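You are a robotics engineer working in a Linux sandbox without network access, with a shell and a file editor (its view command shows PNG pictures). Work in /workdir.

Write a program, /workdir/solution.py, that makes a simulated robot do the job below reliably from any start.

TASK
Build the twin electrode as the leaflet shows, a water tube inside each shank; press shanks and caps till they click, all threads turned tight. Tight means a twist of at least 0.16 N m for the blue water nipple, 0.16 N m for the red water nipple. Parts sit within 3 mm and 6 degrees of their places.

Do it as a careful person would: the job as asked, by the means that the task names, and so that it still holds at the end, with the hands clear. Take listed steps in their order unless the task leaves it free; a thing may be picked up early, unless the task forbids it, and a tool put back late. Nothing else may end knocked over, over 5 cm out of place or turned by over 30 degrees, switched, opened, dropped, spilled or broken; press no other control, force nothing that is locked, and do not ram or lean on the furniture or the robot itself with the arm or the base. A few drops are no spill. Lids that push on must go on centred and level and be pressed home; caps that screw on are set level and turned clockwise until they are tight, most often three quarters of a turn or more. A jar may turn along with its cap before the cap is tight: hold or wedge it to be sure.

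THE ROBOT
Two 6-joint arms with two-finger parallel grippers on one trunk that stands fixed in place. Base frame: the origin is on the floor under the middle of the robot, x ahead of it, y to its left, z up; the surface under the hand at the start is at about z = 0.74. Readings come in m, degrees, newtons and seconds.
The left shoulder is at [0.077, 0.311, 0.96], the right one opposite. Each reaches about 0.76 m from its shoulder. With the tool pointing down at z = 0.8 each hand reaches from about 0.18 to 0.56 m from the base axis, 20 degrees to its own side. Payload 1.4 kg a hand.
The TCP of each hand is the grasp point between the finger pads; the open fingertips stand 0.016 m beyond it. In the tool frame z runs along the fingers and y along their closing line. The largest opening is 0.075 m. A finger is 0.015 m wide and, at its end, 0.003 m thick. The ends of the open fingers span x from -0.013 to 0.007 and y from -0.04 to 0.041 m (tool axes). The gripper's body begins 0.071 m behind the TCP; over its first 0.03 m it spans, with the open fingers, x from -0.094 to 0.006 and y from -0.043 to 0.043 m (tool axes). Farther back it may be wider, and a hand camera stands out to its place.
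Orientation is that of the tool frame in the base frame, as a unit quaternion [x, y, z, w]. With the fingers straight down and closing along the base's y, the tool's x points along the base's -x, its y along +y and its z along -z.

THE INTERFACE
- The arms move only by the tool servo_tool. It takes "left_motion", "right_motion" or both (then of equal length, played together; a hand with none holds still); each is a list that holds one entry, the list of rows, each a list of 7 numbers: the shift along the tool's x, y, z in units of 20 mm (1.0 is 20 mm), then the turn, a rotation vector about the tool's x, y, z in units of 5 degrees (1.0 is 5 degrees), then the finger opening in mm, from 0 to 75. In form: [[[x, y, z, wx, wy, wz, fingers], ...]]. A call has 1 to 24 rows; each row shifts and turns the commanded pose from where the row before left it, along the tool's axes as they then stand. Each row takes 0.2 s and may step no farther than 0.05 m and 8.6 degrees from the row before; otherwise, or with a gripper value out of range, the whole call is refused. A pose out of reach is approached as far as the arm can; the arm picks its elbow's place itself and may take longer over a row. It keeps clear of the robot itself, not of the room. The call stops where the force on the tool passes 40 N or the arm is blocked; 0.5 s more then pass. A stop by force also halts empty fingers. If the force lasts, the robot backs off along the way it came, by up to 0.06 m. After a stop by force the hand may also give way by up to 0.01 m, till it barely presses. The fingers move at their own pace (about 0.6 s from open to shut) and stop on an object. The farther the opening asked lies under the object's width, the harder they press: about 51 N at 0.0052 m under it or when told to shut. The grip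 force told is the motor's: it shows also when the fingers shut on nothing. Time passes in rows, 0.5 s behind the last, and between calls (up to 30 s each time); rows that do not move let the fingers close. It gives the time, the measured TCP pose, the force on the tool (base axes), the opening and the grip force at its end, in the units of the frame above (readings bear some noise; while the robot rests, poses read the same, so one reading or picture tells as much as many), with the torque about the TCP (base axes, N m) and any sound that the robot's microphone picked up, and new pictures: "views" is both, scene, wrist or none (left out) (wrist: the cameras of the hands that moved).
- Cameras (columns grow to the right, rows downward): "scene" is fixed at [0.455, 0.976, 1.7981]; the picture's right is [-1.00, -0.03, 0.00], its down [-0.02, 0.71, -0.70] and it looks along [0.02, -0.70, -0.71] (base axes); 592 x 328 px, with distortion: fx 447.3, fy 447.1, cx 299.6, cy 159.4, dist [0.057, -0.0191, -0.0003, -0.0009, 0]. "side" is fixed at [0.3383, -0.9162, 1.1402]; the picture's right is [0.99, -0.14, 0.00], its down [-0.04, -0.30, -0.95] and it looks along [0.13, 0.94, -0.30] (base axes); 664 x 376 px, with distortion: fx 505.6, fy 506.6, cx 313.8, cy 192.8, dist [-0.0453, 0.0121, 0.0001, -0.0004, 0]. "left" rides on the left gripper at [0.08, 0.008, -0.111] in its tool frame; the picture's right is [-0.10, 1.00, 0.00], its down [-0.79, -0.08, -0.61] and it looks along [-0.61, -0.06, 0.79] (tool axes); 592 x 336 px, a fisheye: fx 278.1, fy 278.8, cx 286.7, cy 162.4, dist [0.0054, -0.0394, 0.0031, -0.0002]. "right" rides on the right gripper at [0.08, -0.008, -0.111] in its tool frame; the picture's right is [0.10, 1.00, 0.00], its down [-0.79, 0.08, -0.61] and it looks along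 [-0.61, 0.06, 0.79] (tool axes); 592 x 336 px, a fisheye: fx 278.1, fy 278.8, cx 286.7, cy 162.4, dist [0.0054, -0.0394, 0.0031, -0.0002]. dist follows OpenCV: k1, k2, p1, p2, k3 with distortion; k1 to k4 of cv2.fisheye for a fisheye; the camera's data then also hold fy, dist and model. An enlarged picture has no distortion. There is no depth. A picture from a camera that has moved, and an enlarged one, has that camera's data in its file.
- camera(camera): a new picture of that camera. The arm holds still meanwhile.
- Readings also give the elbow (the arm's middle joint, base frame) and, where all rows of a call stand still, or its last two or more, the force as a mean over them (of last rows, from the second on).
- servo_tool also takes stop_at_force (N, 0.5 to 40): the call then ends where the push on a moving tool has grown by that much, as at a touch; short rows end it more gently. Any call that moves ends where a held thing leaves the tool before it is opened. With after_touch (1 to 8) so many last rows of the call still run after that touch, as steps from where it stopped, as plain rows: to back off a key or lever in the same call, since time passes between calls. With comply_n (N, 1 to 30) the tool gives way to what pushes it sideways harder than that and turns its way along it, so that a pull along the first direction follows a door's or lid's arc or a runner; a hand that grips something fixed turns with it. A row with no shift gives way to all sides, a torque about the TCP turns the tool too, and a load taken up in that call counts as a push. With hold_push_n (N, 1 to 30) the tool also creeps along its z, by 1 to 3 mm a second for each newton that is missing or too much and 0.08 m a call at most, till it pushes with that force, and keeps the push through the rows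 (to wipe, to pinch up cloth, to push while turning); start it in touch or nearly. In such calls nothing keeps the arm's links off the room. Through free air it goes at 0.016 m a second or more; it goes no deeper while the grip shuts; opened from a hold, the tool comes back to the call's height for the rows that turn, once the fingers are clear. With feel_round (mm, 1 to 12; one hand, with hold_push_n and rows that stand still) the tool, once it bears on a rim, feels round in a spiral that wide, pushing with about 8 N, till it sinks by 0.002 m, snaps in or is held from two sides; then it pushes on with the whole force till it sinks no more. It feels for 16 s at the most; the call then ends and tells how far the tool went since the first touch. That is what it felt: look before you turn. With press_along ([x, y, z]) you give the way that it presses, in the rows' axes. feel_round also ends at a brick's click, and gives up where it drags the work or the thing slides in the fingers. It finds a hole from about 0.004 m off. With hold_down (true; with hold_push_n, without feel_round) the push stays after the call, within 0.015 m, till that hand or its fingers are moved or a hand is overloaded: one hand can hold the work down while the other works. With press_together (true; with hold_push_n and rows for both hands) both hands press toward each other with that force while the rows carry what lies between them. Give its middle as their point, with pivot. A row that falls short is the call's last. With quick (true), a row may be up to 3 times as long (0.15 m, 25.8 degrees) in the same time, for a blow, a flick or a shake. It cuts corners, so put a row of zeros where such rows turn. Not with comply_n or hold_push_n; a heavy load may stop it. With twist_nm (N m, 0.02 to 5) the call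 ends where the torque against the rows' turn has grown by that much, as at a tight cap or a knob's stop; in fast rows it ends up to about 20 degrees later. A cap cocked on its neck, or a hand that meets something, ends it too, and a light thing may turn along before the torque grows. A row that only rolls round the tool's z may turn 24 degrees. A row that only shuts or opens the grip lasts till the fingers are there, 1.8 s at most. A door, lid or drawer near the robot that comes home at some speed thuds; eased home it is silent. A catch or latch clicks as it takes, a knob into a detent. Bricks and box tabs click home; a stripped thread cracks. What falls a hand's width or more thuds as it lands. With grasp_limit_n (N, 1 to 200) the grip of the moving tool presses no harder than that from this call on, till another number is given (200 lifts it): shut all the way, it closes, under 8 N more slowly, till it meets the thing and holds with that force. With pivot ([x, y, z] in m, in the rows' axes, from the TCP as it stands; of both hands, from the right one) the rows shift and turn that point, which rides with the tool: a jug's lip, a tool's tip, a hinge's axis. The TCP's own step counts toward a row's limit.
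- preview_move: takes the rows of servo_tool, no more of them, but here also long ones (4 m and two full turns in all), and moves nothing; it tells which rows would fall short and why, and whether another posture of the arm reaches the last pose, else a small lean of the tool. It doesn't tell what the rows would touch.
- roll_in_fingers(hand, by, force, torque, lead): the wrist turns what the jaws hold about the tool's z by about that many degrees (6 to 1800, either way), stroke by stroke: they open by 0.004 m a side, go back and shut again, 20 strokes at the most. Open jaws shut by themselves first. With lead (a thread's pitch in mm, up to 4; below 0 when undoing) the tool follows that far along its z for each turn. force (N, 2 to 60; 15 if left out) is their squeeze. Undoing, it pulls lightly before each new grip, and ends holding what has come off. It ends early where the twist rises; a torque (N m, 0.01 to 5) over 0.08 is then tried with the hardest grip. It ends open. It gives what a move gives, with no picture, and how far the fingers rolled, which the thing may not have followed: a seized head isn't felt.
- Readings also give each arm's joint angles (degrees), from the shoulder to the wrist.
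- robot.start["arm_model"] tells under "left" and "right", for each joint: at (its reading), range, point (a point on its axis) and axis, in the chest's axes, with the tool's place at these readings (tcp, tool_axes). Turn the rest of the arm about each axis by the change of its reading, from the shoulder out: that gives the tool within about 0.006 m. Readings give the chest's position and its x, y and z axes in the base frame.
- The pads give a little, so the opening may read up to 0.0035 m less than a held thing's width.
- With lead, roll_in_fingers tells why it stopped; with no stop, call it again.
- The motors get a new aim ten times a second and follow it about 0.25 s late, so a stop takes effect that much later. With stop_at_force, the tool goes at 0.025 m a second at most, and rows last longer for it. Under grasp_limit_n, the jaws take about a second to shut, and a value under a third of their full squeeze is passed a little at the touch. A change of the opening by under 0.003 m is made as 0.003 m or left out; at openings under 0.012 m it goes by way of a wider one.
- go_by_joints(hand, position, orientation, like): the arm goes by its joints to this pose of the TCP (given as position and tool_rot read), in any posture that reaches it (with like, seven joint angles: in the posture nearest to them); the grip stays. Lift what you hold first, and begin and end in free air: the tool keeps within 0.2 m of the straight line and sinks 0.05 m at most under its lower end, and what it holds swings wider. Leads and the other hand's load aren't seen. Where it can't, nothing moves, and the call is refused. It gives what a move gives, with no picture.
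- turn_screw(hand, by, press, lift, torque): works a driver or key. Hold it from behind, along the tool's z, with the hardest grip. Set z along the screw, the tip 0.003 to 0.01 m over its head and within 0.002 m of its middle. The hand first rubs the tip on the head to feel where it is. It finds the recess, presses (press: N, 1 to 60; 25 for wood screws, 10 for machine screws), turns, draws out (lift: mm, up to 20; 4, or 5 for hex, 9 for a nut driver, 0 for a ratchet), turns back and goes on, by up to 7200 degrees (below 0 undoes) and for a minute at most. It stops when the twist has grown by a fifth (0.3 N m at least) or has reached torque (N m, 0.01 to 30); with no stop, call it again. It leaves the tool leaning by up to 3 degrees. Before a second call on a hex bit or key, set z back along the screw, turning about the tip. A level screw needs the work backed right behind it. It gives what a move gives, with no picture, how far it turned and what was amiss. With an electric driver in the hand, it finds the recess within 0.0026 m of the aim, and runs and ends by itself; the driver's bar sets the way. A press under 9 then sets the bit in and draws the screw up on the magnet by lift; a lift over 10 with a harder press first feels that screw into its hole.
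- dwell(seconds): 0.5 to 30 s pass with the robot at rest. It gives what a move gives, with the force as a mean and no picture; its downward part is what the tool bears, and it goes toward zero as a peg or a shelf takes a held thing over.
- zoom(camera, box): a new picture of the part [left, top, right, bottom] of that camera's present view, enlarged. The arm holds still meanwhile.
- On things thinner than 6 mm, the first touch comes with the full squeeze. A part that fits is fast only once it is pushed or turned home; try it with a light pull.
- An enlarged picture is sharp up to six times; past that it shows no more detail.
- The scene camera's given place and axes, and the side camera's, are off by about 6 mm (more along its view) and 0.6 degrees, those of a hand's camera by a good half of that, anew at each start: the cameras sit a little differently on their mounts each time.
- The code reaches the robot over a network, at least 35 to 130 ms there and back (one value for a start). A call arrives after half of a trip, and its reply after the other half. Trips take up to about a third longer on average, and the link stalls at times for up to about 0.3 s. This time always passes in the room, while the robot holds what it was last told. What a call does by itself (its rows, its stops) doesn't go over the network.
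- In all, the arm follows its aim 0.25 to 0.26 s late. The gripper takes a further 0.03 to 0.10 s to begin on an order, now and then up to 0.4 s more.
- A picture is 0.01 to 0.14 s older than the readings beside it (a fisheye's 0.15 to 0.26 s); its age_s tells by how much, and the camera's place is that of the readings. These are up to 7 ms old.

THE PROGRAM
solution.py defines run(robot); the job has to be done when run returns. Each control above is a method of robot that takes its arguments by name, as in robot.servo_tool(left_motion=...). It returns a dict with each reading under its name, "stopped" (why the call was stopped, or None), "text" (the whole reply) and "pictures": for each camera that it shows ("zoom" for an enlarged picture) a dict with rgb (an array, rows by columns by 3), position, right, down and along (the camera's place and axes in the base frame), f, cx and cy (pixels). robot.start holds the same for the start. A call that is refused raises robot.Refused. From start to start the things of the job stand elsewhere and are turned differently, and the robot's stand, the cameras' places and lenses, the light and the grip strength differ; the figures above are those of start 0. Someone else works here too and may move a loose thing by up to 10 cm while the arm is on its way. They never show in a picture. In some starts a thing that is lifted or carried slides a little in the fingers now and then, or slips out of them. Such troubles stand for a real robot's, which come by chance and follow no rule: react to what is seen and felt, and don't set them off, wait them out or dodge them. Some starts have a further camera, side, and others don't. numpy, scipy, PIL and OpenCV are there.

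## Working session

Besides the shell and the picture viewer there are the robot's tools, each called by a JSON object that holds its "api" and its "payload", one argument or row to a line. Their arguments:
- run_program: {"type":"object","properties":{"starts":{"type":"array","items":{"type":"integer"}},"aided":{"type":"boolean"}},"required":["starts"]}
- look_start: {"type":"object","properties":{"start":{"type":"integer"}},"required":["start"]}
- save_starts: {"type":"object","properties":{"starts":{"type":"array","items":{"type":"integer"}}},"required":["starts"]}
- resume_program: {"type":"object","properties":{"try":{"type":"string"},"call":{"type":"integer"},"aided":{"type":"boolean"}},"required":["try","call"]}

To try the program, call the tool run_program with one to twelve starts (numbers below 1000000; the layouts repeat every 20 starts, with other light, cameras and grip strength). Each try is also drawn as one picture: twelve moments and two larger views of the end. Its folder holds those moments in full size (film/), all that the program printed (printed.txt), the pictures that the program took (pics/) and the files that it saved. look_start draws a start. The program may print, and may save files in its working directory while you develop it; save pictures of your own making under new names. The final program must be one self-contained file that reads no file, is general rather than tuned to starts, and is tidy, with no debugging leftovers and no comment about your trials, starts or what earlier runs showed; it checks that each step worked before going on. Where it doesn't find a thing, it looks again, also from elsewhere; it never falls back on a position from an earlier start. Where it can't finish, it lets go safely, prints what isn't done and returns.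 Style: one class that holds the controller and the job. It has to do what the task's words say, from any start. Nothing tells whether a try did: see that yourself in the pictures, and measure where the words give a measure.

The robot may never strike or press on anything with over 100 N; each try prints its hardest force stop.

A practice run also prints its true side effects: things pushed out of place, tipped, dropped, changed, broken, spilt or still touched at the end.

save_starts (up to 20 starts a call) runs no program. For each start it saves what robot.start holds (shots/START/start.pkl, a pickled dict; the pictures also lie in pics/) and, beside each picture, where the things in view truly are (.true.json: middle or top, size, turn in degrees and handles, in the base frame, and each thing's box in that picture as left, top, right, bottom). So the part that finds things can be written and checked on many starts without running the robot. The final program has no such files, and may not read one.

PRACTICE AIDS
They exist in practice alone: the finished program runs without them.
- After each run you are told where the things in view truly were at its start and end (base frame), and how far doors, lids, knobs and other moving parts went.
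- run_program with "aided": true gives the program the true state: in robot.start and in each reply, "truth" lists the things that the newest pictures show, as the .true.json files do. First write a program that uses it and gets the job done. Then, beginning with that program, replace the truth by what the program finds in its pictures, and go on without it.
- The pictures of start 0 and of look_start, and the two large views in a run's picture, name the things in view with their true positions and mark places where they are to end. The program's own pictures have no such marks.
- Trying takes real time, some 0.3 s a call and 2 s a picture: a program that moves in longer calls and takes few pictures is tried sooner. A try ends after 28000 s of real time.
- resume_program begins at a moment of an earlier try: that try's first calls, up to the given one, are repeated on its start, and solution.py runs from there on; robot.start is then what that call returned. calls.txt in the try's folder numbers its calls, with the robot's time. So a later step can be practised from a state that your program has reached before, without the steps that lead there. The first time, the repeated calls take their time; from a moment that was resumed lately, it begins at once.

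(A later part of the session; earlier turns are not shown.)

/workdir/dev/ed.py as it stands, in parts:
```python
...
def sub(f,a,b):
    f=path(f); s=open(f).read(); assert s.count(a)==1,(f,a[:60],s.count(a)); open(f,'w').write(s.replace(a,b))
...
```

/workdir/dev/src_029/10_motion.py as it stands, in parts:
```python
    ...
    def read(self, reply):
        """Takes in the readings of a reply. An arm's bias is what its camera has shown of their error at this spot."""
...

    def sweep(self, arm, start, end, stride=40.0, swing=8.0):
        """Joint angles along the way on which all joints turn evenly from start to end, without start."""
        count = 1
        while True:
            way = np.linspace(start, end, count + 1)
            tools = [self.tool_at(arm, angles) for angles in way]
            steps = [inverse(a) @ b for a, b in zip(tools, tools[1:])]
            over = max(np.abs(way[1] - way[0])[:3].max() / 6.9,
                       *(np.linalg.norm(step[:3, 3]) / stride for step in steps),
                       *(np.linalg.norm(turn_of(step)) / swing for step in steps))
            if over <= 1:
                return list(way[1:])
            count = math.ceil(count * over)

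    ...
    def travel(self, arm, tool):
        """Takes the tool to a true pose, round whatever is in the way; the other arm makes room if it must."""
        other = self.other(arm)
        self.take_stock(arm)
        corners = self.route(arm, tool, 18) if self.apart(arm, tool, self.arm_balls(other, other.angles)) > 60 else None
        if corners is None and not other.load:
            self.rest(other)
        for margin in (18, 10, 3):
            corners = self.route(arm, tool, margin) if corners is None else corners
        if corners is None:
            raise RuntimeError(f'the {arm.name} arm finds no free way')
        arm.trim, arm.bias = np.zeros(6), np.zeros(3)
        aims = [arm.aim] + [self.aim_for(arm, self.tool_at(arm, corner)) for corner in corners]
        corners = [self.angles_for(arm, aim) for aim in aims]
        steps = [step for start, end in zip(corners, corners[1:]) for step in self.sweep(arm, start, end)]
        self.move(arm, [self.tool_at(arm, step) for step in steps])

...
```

```bash
cd /workdir; cat > dev/t1.py <<'E'
import glob,re
for f in sorted(glob.glob('/workdir/runs/0[23][0-9]_*/notes.txt')):
    run=f.split('/')[-2]
    if run<'024': continue
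    L=open(f).read().split('\n')
    for i,l in enumerate(L):
        if ('left the tool' in l and '  < ' in l) or 'slipped out' in l:
            step=[x for x in L[:i] if 'STEP' in x][-1]
            closed=[x for x in L[:i] if 'closed' in x][-1:]
            after=[x for x in L[i:i+60] if 'identify' in x or 'recovered' in x]
            k=next((j for j,x in enumerate(after) if 'recovered' in x),None)
            print(run,step[:50],'|',l[:75].replace('stopped in ',''),'|',closed[0][:14] if closed else '', '|', after[k-1][-60:] if k else '')
E
python3 dev/t1.py | cut -c1-260
```

```text
024_start42 [112 t187] STEP blue water nipple set | [186 t360]   < row 19 (left hand): the held thing left the tool; | [91 t153]   cl | y left [0.76, 0.21] [269.0, 348.0, 12.0] [0.82, -0.58, -0.0]
024_start42 [112 t187] STEP blue water nipple set | [194 t379]   < row 19 (left hand): the held thing left the tool; | [91 t153]   cl | y left [0.76, 0.21] [269.0, 348.0, 12.0] [0.82, -0.58, -0.0]
024_start43 [436 t775] STEP blue water nipple set | [446 t793]   < row 17 (left hand): the held thing left the tool; | [100 t151]   c | 
024_start43 [797 t1391] STEP blue water nipple set | [807 t1409]   < row 21 (left hand): the held thing left the tool | [100 t151]   c | 
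024_start43 [921 t1606] STEP blue water nipple set | [931 t1623]   < row 16 (left hand): the held thing left the tool | [100 t151]   c | 
024_start43 [1045 t1816] STEP blue water nipple set | [1055 t1834]   < row 20 (left hand): the held thing left the too | [100 t151]   c | 
024_start46 [290 t550] STEP red water nipple held | [291 t550]   < row 4 (right hand): the held thing left the tool; | [289 t548]   c | 
024_start50 [128 t254] STEP blue water nipple held | [129 t254]   < row 5 (left hand): the held thing left the tool;  | [127 t253]   c | 
024_start52 [125 t206] STEP blue water nipple set | [205 t387]   < row 19 (left hand): the held thing left the tool; | [102 t170]   c | entify left [1.0, 0.2] [422.0, 17.0, 13.0] [-0.8, -0.6, 0.0]
024_start52 [384 t759] STEP red water nipple set | [402 t795]   < stops so far: 2, the hardest at 40 N | row 22 (ri | [244 t466]   c | 
024_start52 [560 t1074] STEP red water nipple set | [570 t1092]   < stops so far: 2, the hardest at 40 N | row 17 (r | [244 t466]   c | 
024_start54 [139 t245] STEP blue water nipple set | [221 t434]   < row 21 (left hand): the held thing left the tool; | [118 t209]   c |  right [0.94, 0.21] [629.0, -364.0, 12.0] [-1.0, -0.09, 0.0]
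024_start59 [882 t1634] STEP short shank's welding cap loose | [899 t1673]   < row 9 (right hand): the held thing left the tool | [896 t1663]    | 
025_start14 [167 t268] STEP short shank loose | [178 t284]   < row 1 (right hand): the held thing left the tool; |  | 
026_start14 [93 t144] STEP short shank loose | [107 t182]   < row 6 (right hand): the held thing left the tool; | [103 t167]   c | 
026_start74 [94 t151] STEP short shank loose | [107 t179]   < row 6 (right hand): the held thing left the tool; | [104 t173]   c | 
027_start44 [93 t143] STEP blue water nipple loose | [108 t181]   < row 5 (left hand): the held thing left the tool;  | [106 t180]   c | 
027_start44 [162 t292] STEP blue water nipple set | [244 t479]   < row 18 (left hand): the held thing left the tool; | [139 t252]   c | 
027_start55 [141 t256] STEP blue water nipple set | [224 t450]   < row 20 (left hand): the held thing left the tool; | [122 t226]   c | ight [0.88, 0.15] [615.0, -277.0, 12.0] [-0.91, 0.41, -0.01]
027_start55 [316 t622] STEP red water nipple set | [421 t845]   < row 14 (right hand): the held thing left the tool | [270 t540]   c | 
027_start55 [622 t1165] STEP long shank loose | [636 t1191]   < row 4 (left hand): the held thing left the tool; | [635 t1191]    | 
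027_start57 [125 t208] STEP blue water nipple set | [207 t395]   < row 21 (left hand): the held thing left the tool; | [100 t167]   c | 
027_start57 [888 t1665] STEP short shank's welding cap held | [890 t1673]   < row 5 (right hand): the held thing left the tool | [887 t1664]    | 
027_start61 [120 t191] STEP blue water nipple set | [212 t400]   < row 18 (left hand): the held thing left the tool; | [99 t159]   cl | right [0.92, 0.19] [666.0, -145.0, 12.0] [-0.9, -0.44, -0.0]
027_start61 [802 t1527] STEP long shank loose | [819 t1571]   < row 7 (left hand): the held thing left the tool; | [816 t1562]    | 
027_start61 [844 t1616] STEP long shank loose | [861 t1654]   < row 3 (right hand): the held thing left the tool | [858 t1644]    | 
027_start62 [75 t121] STEP blue water nipple set | [155 t299]   < row 19 (left hand): the held thing left the tool; | [54 t86]   clo | 
027_start70 [469 t867] STEP red dust cap set | [486 t892]   < row 2 (right hand): the held thing left the tool; | [449 t835]   c | 
027_start94 [149 t280] STEP blue water nipple set | [231 t470]   < row 16 (left hand): the held thing left the tool; | [125 t239]   c | 
028_start101 [574 t1094] STEP long shank loose | [587 t1122]   < row 1 (right hand): the held thing left the tool | [514 t928]   c | 
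028_start109 [215 t405] STEP red water nipple held | [218 t413]   < row 5 (right hand): the held thing left the tool; | [214 t404]   c | 
031_start120 [548 t1033] STEP long shank held | [551 t1040]   < heard: thud | row 10 (left hand): the held thing | [547 t1031]    | 
031_start132 [772 t1433] STEP long shank's welding cap held | [774 t1440]   < row 10 (left hand): the held thing left the tool | [771 t1431]    | 
031_start133 [305 t521] STEP red water nipple set | [382 t706]   < row 22 (right hand): the held thing left the tool | [284 t488]   c | 
031_start133 [305 t521] STEP red water nipple set | [390 t726]   < row 10 (right hand): the held thing left the tool | [284 t488]   c | 
031_start135 [554 t1028] STEP long shank loose | [566 t1051]   < row 1 (left hand): the held thing left the tool; | [526 t982]   c | 
031_start137 [650 t1261] STEP short shank held | [651 t1261]   < row 9 (right hand): the held thing left the tool | [649 t1260]    | 
031_start144 [115 t199] STEP blue water nipple set | [193 t376]   < row 20 (left hand): the held thing left the tool; | [92 t162]   cl | 
```

```bash
cd /workdir/dev; cat > e.py <<'E'
from ed import *
sub('10_motion','''        steps = [step for start, end in zip(corners, corners[1:]) for step in self.sweep(arm, start, end)]
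''','''        pace = (16, 5) if arm.load else (40, 8)
        steps = [step for start, end in zip(corners, corners[1:]) for step in self.sweep(arm, start, end, *pace)]
''')
sub('10_motion','def sweep(self, arm, start, end, stride=40.0, swing=8.0):','def sweep(self, arm, start, end, stride, swing):')
sub('10_motion','"""Takes the tool to a true pose, round whatever is in the way; the other arm makes room if it must."""','''"""Takes the tool to a true pose, gently if it holds a part, and round whatever is in the way.

        The other arm makes room if it must.
        """''')
E
python3 e.py; cd ..; grep -n "sweep(" src/*.py dev/debug.py; python3 dev/build.py run; cat src/30_find.py src/35_locate.py
```

```text
src/10_motion.py:144:    def sweep(self, arm, start, end, stride, swing):
src/10_motion.py:183:                known[key] = all(clear(self.tool_at(arm, angles)) for angles in self.sweep(arm, start, end, 12, 5))
src/10_motion.py:215:        steps = [step for start, end in zip(corners, corners[1:]) for step in self.sweep(arm, start, end, *pace)]
2248 lines

    # ------------------------------------------------------------------ finding the loose things

    @staticmethod
    def colours(rgb):
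        """For each colour of the job, how well each pixel fits it. The green table sets the white balance."""
        logs = np.log(cv2.GaussianBlur(rgb.astype(np.float32), (0, 0), 0.7) + 8)
        green = (logs[..., 1] > logs[..., 0] + 0.15) & (logs[..., 1] > logs[..., 2] + 0.03)
        logs -= np.median(logs[green], axis=0) if green.mean() > 0.03 else np.float32([4.65, 4.99, 4.79])
        tones = np.dstack([logs[..., 0] - logs[..., 1], logs[..., 2] - logs[..., 1], logs[..., 1]])
        return {name: sum(np.exp(-0.5 * (((tones - np.float32(mean)) / np.float32(spread)) ** 2).sum(2))
                          / np.float32(16 * np.prod(spread) * len(shades)) for mean, spread in shades)
                for name, shades in SHADES.items()}

    @staticmethod
    def bare(fits):
        """The pixels that show the bare table."""
        return fits['table'] > 0.5 * sum(fit for name, fit in fits.items() if name != 'table') + 0.01

    def paint(self, view, shape, place, canvas, corner=(0, 0)):
        """Fills what a shape covers in a view, each piece with its number from 1 on."""
        pieces = [apply(place, corners) for _, corners in shape.pieces]
        depths = [apply(inverse(view.pose), corners)[:, 2] for corners in pieces]
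        for index in np.argsort([-depth.mean() for depth in depths]):
            points = pieces[index]
            if depths[index].min() < 15:
                points = apply(place, shape.points[shape.piece == index])
                points = points[apply(inverse(view.pose), points)[:, 2] > 15]
            if len(points):
                outline = cv2.convexHull(np.int32((self.pixels(view, points) - corner) * 4))
                cv2.fillConvexPoly(canvas, outline, int(index) + 1, shift=2)
        return canvas

    def evidence(self, view):
        """A reduced copy of a view, with maps of how much each pixel speaks for each colour of a loose thing."""
        height, width = view.rgb.shape[:2]
        middle = self.on_level(view, (width / 2, height / 2), 0)
        grain = min(np.linalg.norm(middle - view.pose[:3, 3]), 1500) / view.f
        scale = min(1.0, grain / 0.7)
        rgb = cv2.resize(view.rgb, None, fx=scale, fy=scale, interpolation=cv2.INTER_AREA)
        small = Record(pose=view.pose, f=view.f * scale, centre=(view.centre + 0.5) * scale - 0.5, grain=grain / scale)
        fits = self.colours(rgb)
        veiled, fixed = np.zeros((2, *rgb.shape[:2]), np.uint8)
        for hand in view.hands:
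            self.paint(small, hand.shape, hand.pose, veiled)
        for ball in view.balls:
            depth = apply(inverse(view.pose), ball[:3])[2]
            if depth > 2 * ball[3]:
                cv2.circle(veiled, np.int32(self.pixels(small, ball[:3])), int(ball[3] * small.f / depth), 1, -1)
        for thing in self.things():
            if getattr(thing, 'state', None) != 'loose':
                self.paint(small, thing.shape, thing.pose, fixed)
        small.veiled, small.fixed = (cv2.dilate(mask, np.ones((5, 5))) > 0 for mask in (veiled, fixed))
        small.table, small.maps = self.bare(fits), {}
        for name, fit in fits.items():
            rival = fits['table'] + 0.15 * np.max([other for key, other in fits.items() if key != name], axis=0)
            weight = np.clip(np.log((fit + 0.02) / (rival + 0.02)), -1.5, 2.0)
            small.maps[name] = np.float32(np.where(small.veiled, 0, np.where(small.fixed, -0.1, weight)))
        return small

    @staticmethod
    def resting_pose(part, place, heading, tilt):
        """A part's pose on the table with its middle over a place, its axis swung by tilt toward heading."""
        turn = pose(turn=(0, 0, heading)) @ pose(turn=(0, tilt, 0))
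        lowest = min(apply(turn, corners)[:, 2].min() for _, corners in part.shape.pieces)
        return pose((*(place - apply(turn, part.shape.centre))[:2], -lowest)) @ turn

    def try_pose(self, small, part, place, slide):
        """Slides a part's picture by up to slide pixels to where the colours speak for it most."""
        outline = self.pixels(small, apply(place, part.shape.skin))
        corner = np.floor(outline.min(0)).astype(int) - 1
        size = np.ceil(outline.max(0)).astype(int) + 2 - corner
        if size.max() > 600:
            return Record(part=part, pose=place, score=0.0)
        labels = self.paint(small, part.shape, place, np.zeros(size[::-1], np.uint8), corner)
        names = [colour for colour, _ in part.shape.pieces]
        shift = np.float32([[1, 0, slide[0] - corner[0]], [0, 1, slide[1] - corner[1]]])
        score = 0
        for name in sorted(set(names)):
            patch = cv2.warpAffine(small.maps[name], shift, size + 2 * slide, flags=cv2.INTER_NEAREST)
            score += cv2.matchTemplate(patch, np.float32([0] + [n == name for n in names])[labels], cv2.TM_CCORR)
        step = np.array(np.unravel_index(score.argmax(), score.shape))[::-1] - slide
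        middle = apply(place, part.shape.centre)
        moved = self.on_level(small, self.pixels(small, middle) + step, middle[2]) - middle
        return Record(part=part, pose=pose(moved) @ place, score=float(score.max()))

    def best_pose(self, small, part, place, slide):
        """Tries a part at a place in all the ways that it may lie."""
        best, step = Record(score=0.0), min(15, round(400 / part.shape.radius))
        for tilt in part.tilts:
            for heading in range(0, 360 if tilt % 180 else 180 if part.kind == 'block' else 1, step):
                option = self.try_pose(small, part, self.resting_pose(part, place, heading, tilt), slide)
                option.score *= 1 if tilt == part.tilts[0] else 0.88
                best = max(best, option, key=lambda option: option.score)
        for _ in range(3 * (part.shape.radius > 30 and best.score > 0)):
            centre = apply(best.pose, part.shape.centre)
            places = [about(centre, turn=(0, 0, turn)) @ best.pose for turn in (-4, 0, 4)]
            best = max((self.try_pose(small, part, at, slide // 3) for at in places), key=lambda option: option.score)
        return best

    def candidates(self, small, part, known):
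        """The best pose of a part at each patch of its colour; known keeps what was worked out before."""
        patches = cv2.morphologyEx(np.uint8(small.maps[part.colour] > 0.7), cv2.MORPH_OPEN, np.ones((3, 3)))
        patches = cv2.morphologyEx(patches, cv2.MORPH_CLOSE, np.ones((3, 3)))
        for left, top, width, height, area in cv2.connectedComponentsWithStats(patches)[2][1:]:
            key = part.model, part.tilts, left, top, width, height, area
            if key not in known:
                known[key] = Record(score=0.0)
                place = self.on_level(small, (left + width / 2, top + height / 2), part.width / 2)
                pixel = np.linalg.norm(place - small.pose[:3, 3]) / small.f
                around = np.s_[max(0, top - 10):top + height + 10, max(0, left - 10):left + width + 10]
                if (0.08 < area * pixel ** 2 / part.area < 8 and small.table[around].mean() > 0.08
                        and min(np.linalg.norm(place - shoulder) for shoulder in SHOULDERS.values()) < 850):
                    slide = np.int32(np.maximum((width, height), part.shape.radius / pixel) * 0.55)
                    known[key] = self.best_pose(small, part, place, slide)
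            yield known[key]

    def detect(self, small):
        """The loose things in a view: always the one that explains most of what is still unexplained."""
        models = {(part.model, part.tilts): part for part in self.blocks + self.parts
                  if part.state == 'loose' and part.tilts}
        found, known = [], {}
        for _ in range(20):
            options = [option for part in models.values() for option in self.candidates(small, part, known)]
            best = max(options, key=lambda option: option.score, default=None)
            if best is None or best.score * small.grain ** 2 < 60:
                break
            covered = self.judge(small, best)
            best.score = 0.0
            if best.plausible:
                found.append(best)
                small.fixed |= covered
                for weights in small.maps.values():
                    weights[covered] = -0.1
        return [item for item in found if item.quality > 0.3]

    def judge(self, small, option):
        """Rates a pose by how well it is filled, set off from the table and in full view; returns what it covers."""
        margin = 30
        size = np.add(small.table.shape, 2 * margin)
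        labels = self.paint(small, option.part.shape, option.pose, np.zeros(size, np.uint8), (-margin, -margin))
        distance = cv2.distanceTransform(np.uint8(labels == 0), cv2.DIST_L2, 3) * small.grain
        open_view, table, fixed = (np.pad(mask, margin) for mask in (~small.veiled, small.table, small.fixed))
        body, rim = labels > 0, (distance > 2.5) & (distance < 7)
        shown = (body & open_view & ~fixed).sum()
        filled = option.score / max(shown, 1)
        apart = (rim & table).sum() / max((rim & open_view & ~fixed).sum(), 1)
        option.whole = open_view[distance < 3].mean() > (0.8 if option.part.kind == 'block' else 0.97)
        option.plausible = filled > 0.6 and apart > 0.55
        option.quality = min(filled, 1.5) * (shown / body.sum()) ** 2
        return (distance < 2.5)[margin:-margin, margin:-margin]

    # ------------------------------------------------------------------ keeping track of the loose things

    def shown(self, view, points):
        """Which points lie in a view, with nothing before them."""
        pixels = self.pixels(view, points)
        inside = ((pixels > 0) & (pixels < np.array(view.rgb.shape[1::-1]))).all(axis=1)
        large = [thing for thing in self.things() if thing.shape.radius > 60]
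        return inside & self.in_sight(view.pose[:3, 3], points, view.hands, view.balls, large)

    @staticmethod
    def merit(view, points):
        """How much a view counts at some points: the nearer and steeper, the more."""
        ways = view.pose[:3, 3] - points
        return 500 * ways[..., 2] / (ways ** 2).sum(-1)

    def note_find(self, part, place, weight):
        self.finds.append(Record(part=part, pose=place, centre=apply(place, part.shape.centre), weight=weight))

    def learn(self, view):
        """Adds what a view shows to the finds. In a near view older finds fade, or go if the table is bare there."""
        small = self.evidence(view)
        for find in self.finds if view.camera in HANDS else ():
            disc = turned((0, 3), (0, 7), (0, find.part.width / 2), sides=8)
            spot = np.minimum(find.centre, (np.inf, np.inf, 12)) + disc
            if self.shown(view, spot + (0, 0, 10)).all():
                pixels = np.float32([self.pixels(small, spot)])
                bare = cv2.remap(np.float32(small.table), pixels, None, cv2.INTER_NEAREST)
                find.weight *= 0.6 * (bare.mean() < 0.8)
        self.finds = [find for find in self.finds if find.weight]
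        for thing in self.blocks + self.parts:
            thing.pose = None if thing.state == 'loose' else thing.pose
        for find in self.detect(small):
            part, options = find.part, []
            for shift in (0, -15, 15, -30, 30) if part.kind == 'block' else (0,):
                part.pose = find.pose @ pose((0, shift, 0))
                options.append((self.fit_resting(part, [view], 5)[0], part.pose))
            share, part.pose = max(options, key=lambda option: option[0])
            weight = find.quality * share * self.merit(view, part.pose[:3, 3]) * (1 if find.whole else 0.1)
            self.note_find(part, part.pose, weight)
            if part.kind == 'block':
                self.learn_tube(view, part, weight)
            part.pose = None
        seen = np.all([self.shown(view, self.ground + step) for step in ring(14, 0, sides=4)], axis=0)
        self.unseen = self.unseen * np.exp(-2 * seen * self.merit(view, self.ground))
        self.assign()

    def learn_tube(self, view, block, weight):
        """Tells by its height which water tube stands in the middle of a block. Where that is hidden, either may."""
        foot, tubes = block.pose @ pose((0, 0, 4)), [part for part in self.parts if not part.tilts]
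        options = [(0.0, tube, foot) for tube in tubes]
        if self.shown(view, apply(foot, [(0, 0, 25), (0, 0, 65), (0, 0, 92)])).all():
            for index, tube in enumerate(tubes):
                tube.pose = foot
                options[index] = (self.fit_resting(tube, [view], 2)[0] - 0.55) * (tube.length - 17), tube, tube.pose
                tube.pose = None
        best = max([-math.inf] + [score for score, _, _ in options])
        for score, tube, place in options if best > -8 else ():
            belief = 0.05 if score == 0 else 0.15 if score < best else 1 if best > 0 else 0.3
            self.note_find(tube, place, weight * belief)

    def assign(self):
        """Gives each loose thing the place at which the finds speak most for it."""
        def together(a, b):
            reach = max(16, a.part.shape.radius * (a.part.model == b.part.model))
            return np.linalg.norm(a.centre - b.centre) < reach and (a.part.kind == 'block') == (b.part.kind == 'block')

        finds, loose = self.finds, [thing for thing in self.blocks + self.parts if thing.state == 'loose']
        for find in finds:
            find.support = sum(other.weight for other in finds
                               if other.part.model == find.part.model and together(find, other))
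        chosen = {thing.model: [] for thing in self.blocks + self.parts}
        while finds:
            best = max(finds, key=lambda find: find.support + find.weight)
            model = best.part.model
            wanted = len(chosen[model]) < sum(thing.model == model for thing in loose)
            chosen[model] += [best] * wanted
            finds = [find for find in finds if not (together(find, best) and (wanted or find.part.model == model))]
        for twins in chosen.values():
            twins.sort(key=lambda find: find.centre @ self.holder.pose[:3, 1])
        for thing in loose:
            find = chosen[thing.model].pop() if chosen[thing.model] else Record(pose=None, support=0.0)
            thing.pose, thing.support = find.pose, find.support

    def forget(self, part):
        """Drops the finds of a part at its place."""
        centre = apply(part.pose, part.shape.centre)
        self.finds = [find for find in self.finds if np.linalg.norm(find.centre - centre) > (
            part.shape.radius + 10 if find.part.model == part.model else 16 * (find.part.kind != 'block'))]

    def watch_by_hand(self, points, radius, earlier=(), hidden=None, dips=(12, 25, 38, 50, 62)):
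        """Posts the hand whose camera sees some points best, from elsewhere than in earlier views. Returns its arm."""
        target, options = points.mean(axis=0), []
        for arm, turn, dip, distance in itertools.product(self.arms.values(), range(-80, 81, 20), dips,
                                                          radius + np.array([130, 180, 240, 310, 400])):
            tool = self.viewpoint(arm, target, self.outward(arm, target) + turn, dip, distance, 20)
            eye = self.camera_pose(arm.name, tool)[:3, 3]
            alike = sum(max(0, unit(eye - target) @ unit(view.pose[:3, 3] - target)) ** 8 for view in earlier)
            way = np.linalg.norm(tool[:3, 3] - arm.pose[:3, 3])
            cost = self.strain(arm, tool) + distance / 120 + (dip / 40) ** 2 + 5 * alike + way / 600
            if tool[2, 3] > 115 and cost < math.inf and not arm.load:
                options.append((cost, arm, tool, eye))
        rooms = {name: self.obstacles(arm) for name, arm in self.arms.items()}
        things, best = [thing for thing in self.things() if thing is not hidden], Record(cost=math.inf)
        for cost, arm, tool, eye in sorted(options, key=lambda option: option[0]):
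            if cost < best.cost:
                cost += 10 * (1 - self.in_sight(eye, points, [], np.zeros((0, 4)), things).mean())
            if cost < best.cost and self.clearance(rooms[arm.name], tool, 75) > 28:
                best = Record(cost=cost, arm=arm, tool=tool)
        if best.cost == math.inf:
            return None
        self.travel(best.arm, best.tool)
        self.grip(best.arm, 75)
        return best.arm

    def near_view(self, points, radius, earlier=(), hidden=None):
        """A picture of some points from a hand's camera or, if none gets near them, from the scene camera."""
        arm = self.watch_by_hand(points, radius, earlier, hidden)
        return self.look(arm.name if arm else 'scene', points.mean(axis=0), radius)

    def mark_unseen(self, near=None):
        """Counts all of the table within reach as not yet looked at, most of all near a place."""
        ground = apply(self.holder.pose, list(itertools.product(range(-390, 301, 30), range(-600, 601, 30), [8])))
        reach = np.min([np.linalg.norm(ground - shoulder, axis=1) for shoulder in SHOULDERS.values()], axis=0)
        fixed = [thing for thing in (self.holder, self.leaflet) if thing.pose is not None]
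        ground = ground[(reach < 790) & ((ground[:, 0] > 175) | (np.abs(ground[:, 1]) > 440))]
        self.ground = ground[self.in_sight(np.array([400, 0, 1e5]), ground, [], np.zeros((0, 4)), fixed)]
        distance = np.linalg.norm(self.ground - (self.holder.pose[:3, 3] if near is None else near), axis=1)
        self.unseen = 1 / (1 + (distance / (350 if near is None else 110)) ** 2)

    def view_near(self, thing, earlier):
        """A picture of a loose thing from near by."""
        skin = apply(thing.pose, thing.shape.skin)
        return self.near_view(skin[skin[:, 2] > (3 if thing.tilts else 22)][::4], 105, earlier, thing)

    def seek(self, things, looks):
        """Looks in turn at the least seen part of the table and at a doubtful find, until some things are found."""
        near, views = np.linalg.norm(self.ground[:, None] - self.ground, axis=2) < 95, []
        for count in range(looks):
            doubtful = [thing for thing in things if thing.pose is None or thing.support < 0.45]
            placed = [thing for thing in doubtful if thing.pose is not None]
            patch = near[(near @ self.unseen ** 2).argmax()]
            if not doubtful:
                return
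            if placed and count % 3 < 2:
                views.append(self.view_near(placed[count // 3 * 2 % len(placed) - count % 3], views))
            else:
                least_seen = patch & (self.unseen > self.unseen[patch].max() / 3)
                views.append(self.near_view(self.ground[least_seen], 140, views))
                self.unseen[patch] *= 0.5
            self.learn(views[-1])
            if count % 3 == 2 and len(placed) < len(doubtful):
                self.learn(self.look('scene', self.ground[patch].mean(axis=0), 150))

    def fit_resting(self, part, views, reach, rise=0.5):
        """Fits a part that rests on the table to some views. Returns the share of its edges that fit in each.

        rise is how far its height may seem to be off.
        """
        up = np.abs(part.pose[2, :3])
        loose = [self.loosen(part, 4 - (4 - rise) * up, (0.5 + 200 / part.length * up) * (1, 1, 0) + (0, 0, part.spin))]
        self.snap(loose, views[:1], part, reach, (-8, -4, 0, 4, 8))
        loose += [self.loosen(Record(**vars(view)), 2, 0.3) for view in views[1:]]
        self.snap(loose[1:], loose[1:], part, reach, (0,)) if views[1:] else None
        return self.refine(loose, views[:1] + loose[1:], [part])[:, 0]

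    def identify(self, part, views):
        """Tries all ways in which a part may rest at its place. Returns how well the best fits, and its lead."""
        centre, heading, options = apply(part.pose, part.shape.centre), bearing(part.pose[:3, 2]), []
        turns = (0, 180) if part.length > 60 else range(0, 360, 24)
        places = [self.resting_pose(part, centre, heading + turn, tilt) for tilt in part.tilts
                  for turn in (turns if tilt % 180 else [0])]
        for part.pose in places or [part.pose]:
            options.append((self.fit_resting(part, views, 6).mean(), part.pose))
        share, part.pose = max(options, key=lambda option: option[0])
        cosines = [place[:3, 2] @ part.pose[:3, 2] for _, place in options]
        both_ways = part.kind in ('tube', 'sleeve')
        return share, share - max([0] + [other for (other, _), cosine in zip(options, cosines)
                                         if (abs(cosine) if both_ways else cosine) < 0.85])

    def locate(self, part):
        """Finds a loose part and makes sure from near by how it lies."""
        views, centre = [], None
        for _ in range(9):
            if part.pose is None:
                self.mark_unseen(centre)
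                self.seek([part], 24)
            if part.pose is None:
                part.tilts, part.fallen = part.tilts + part.fallen, ()
                raise RuntimeError(f'the {part.name} is not found')
            centre = apply(part.pose, part.shape.centre)
            views = [self.view_near(part, views), *views]
            self.learn(views[0])
            if part.pose is None or np.linalg.norm(apply(part.pose, part.shape.centre) - centre) > 45:
                views = []
                continue
            share, lead = self.identify(part, views)
            if share > 0.45 and lead > (0.12, 0.06, 0)[len(views) - 1]:
                return
            if len(views) == 3:
                self.forget(part)
                self.assign()
                views = []
        raise RuntimeError(f'the {part.name} is not made out')
```

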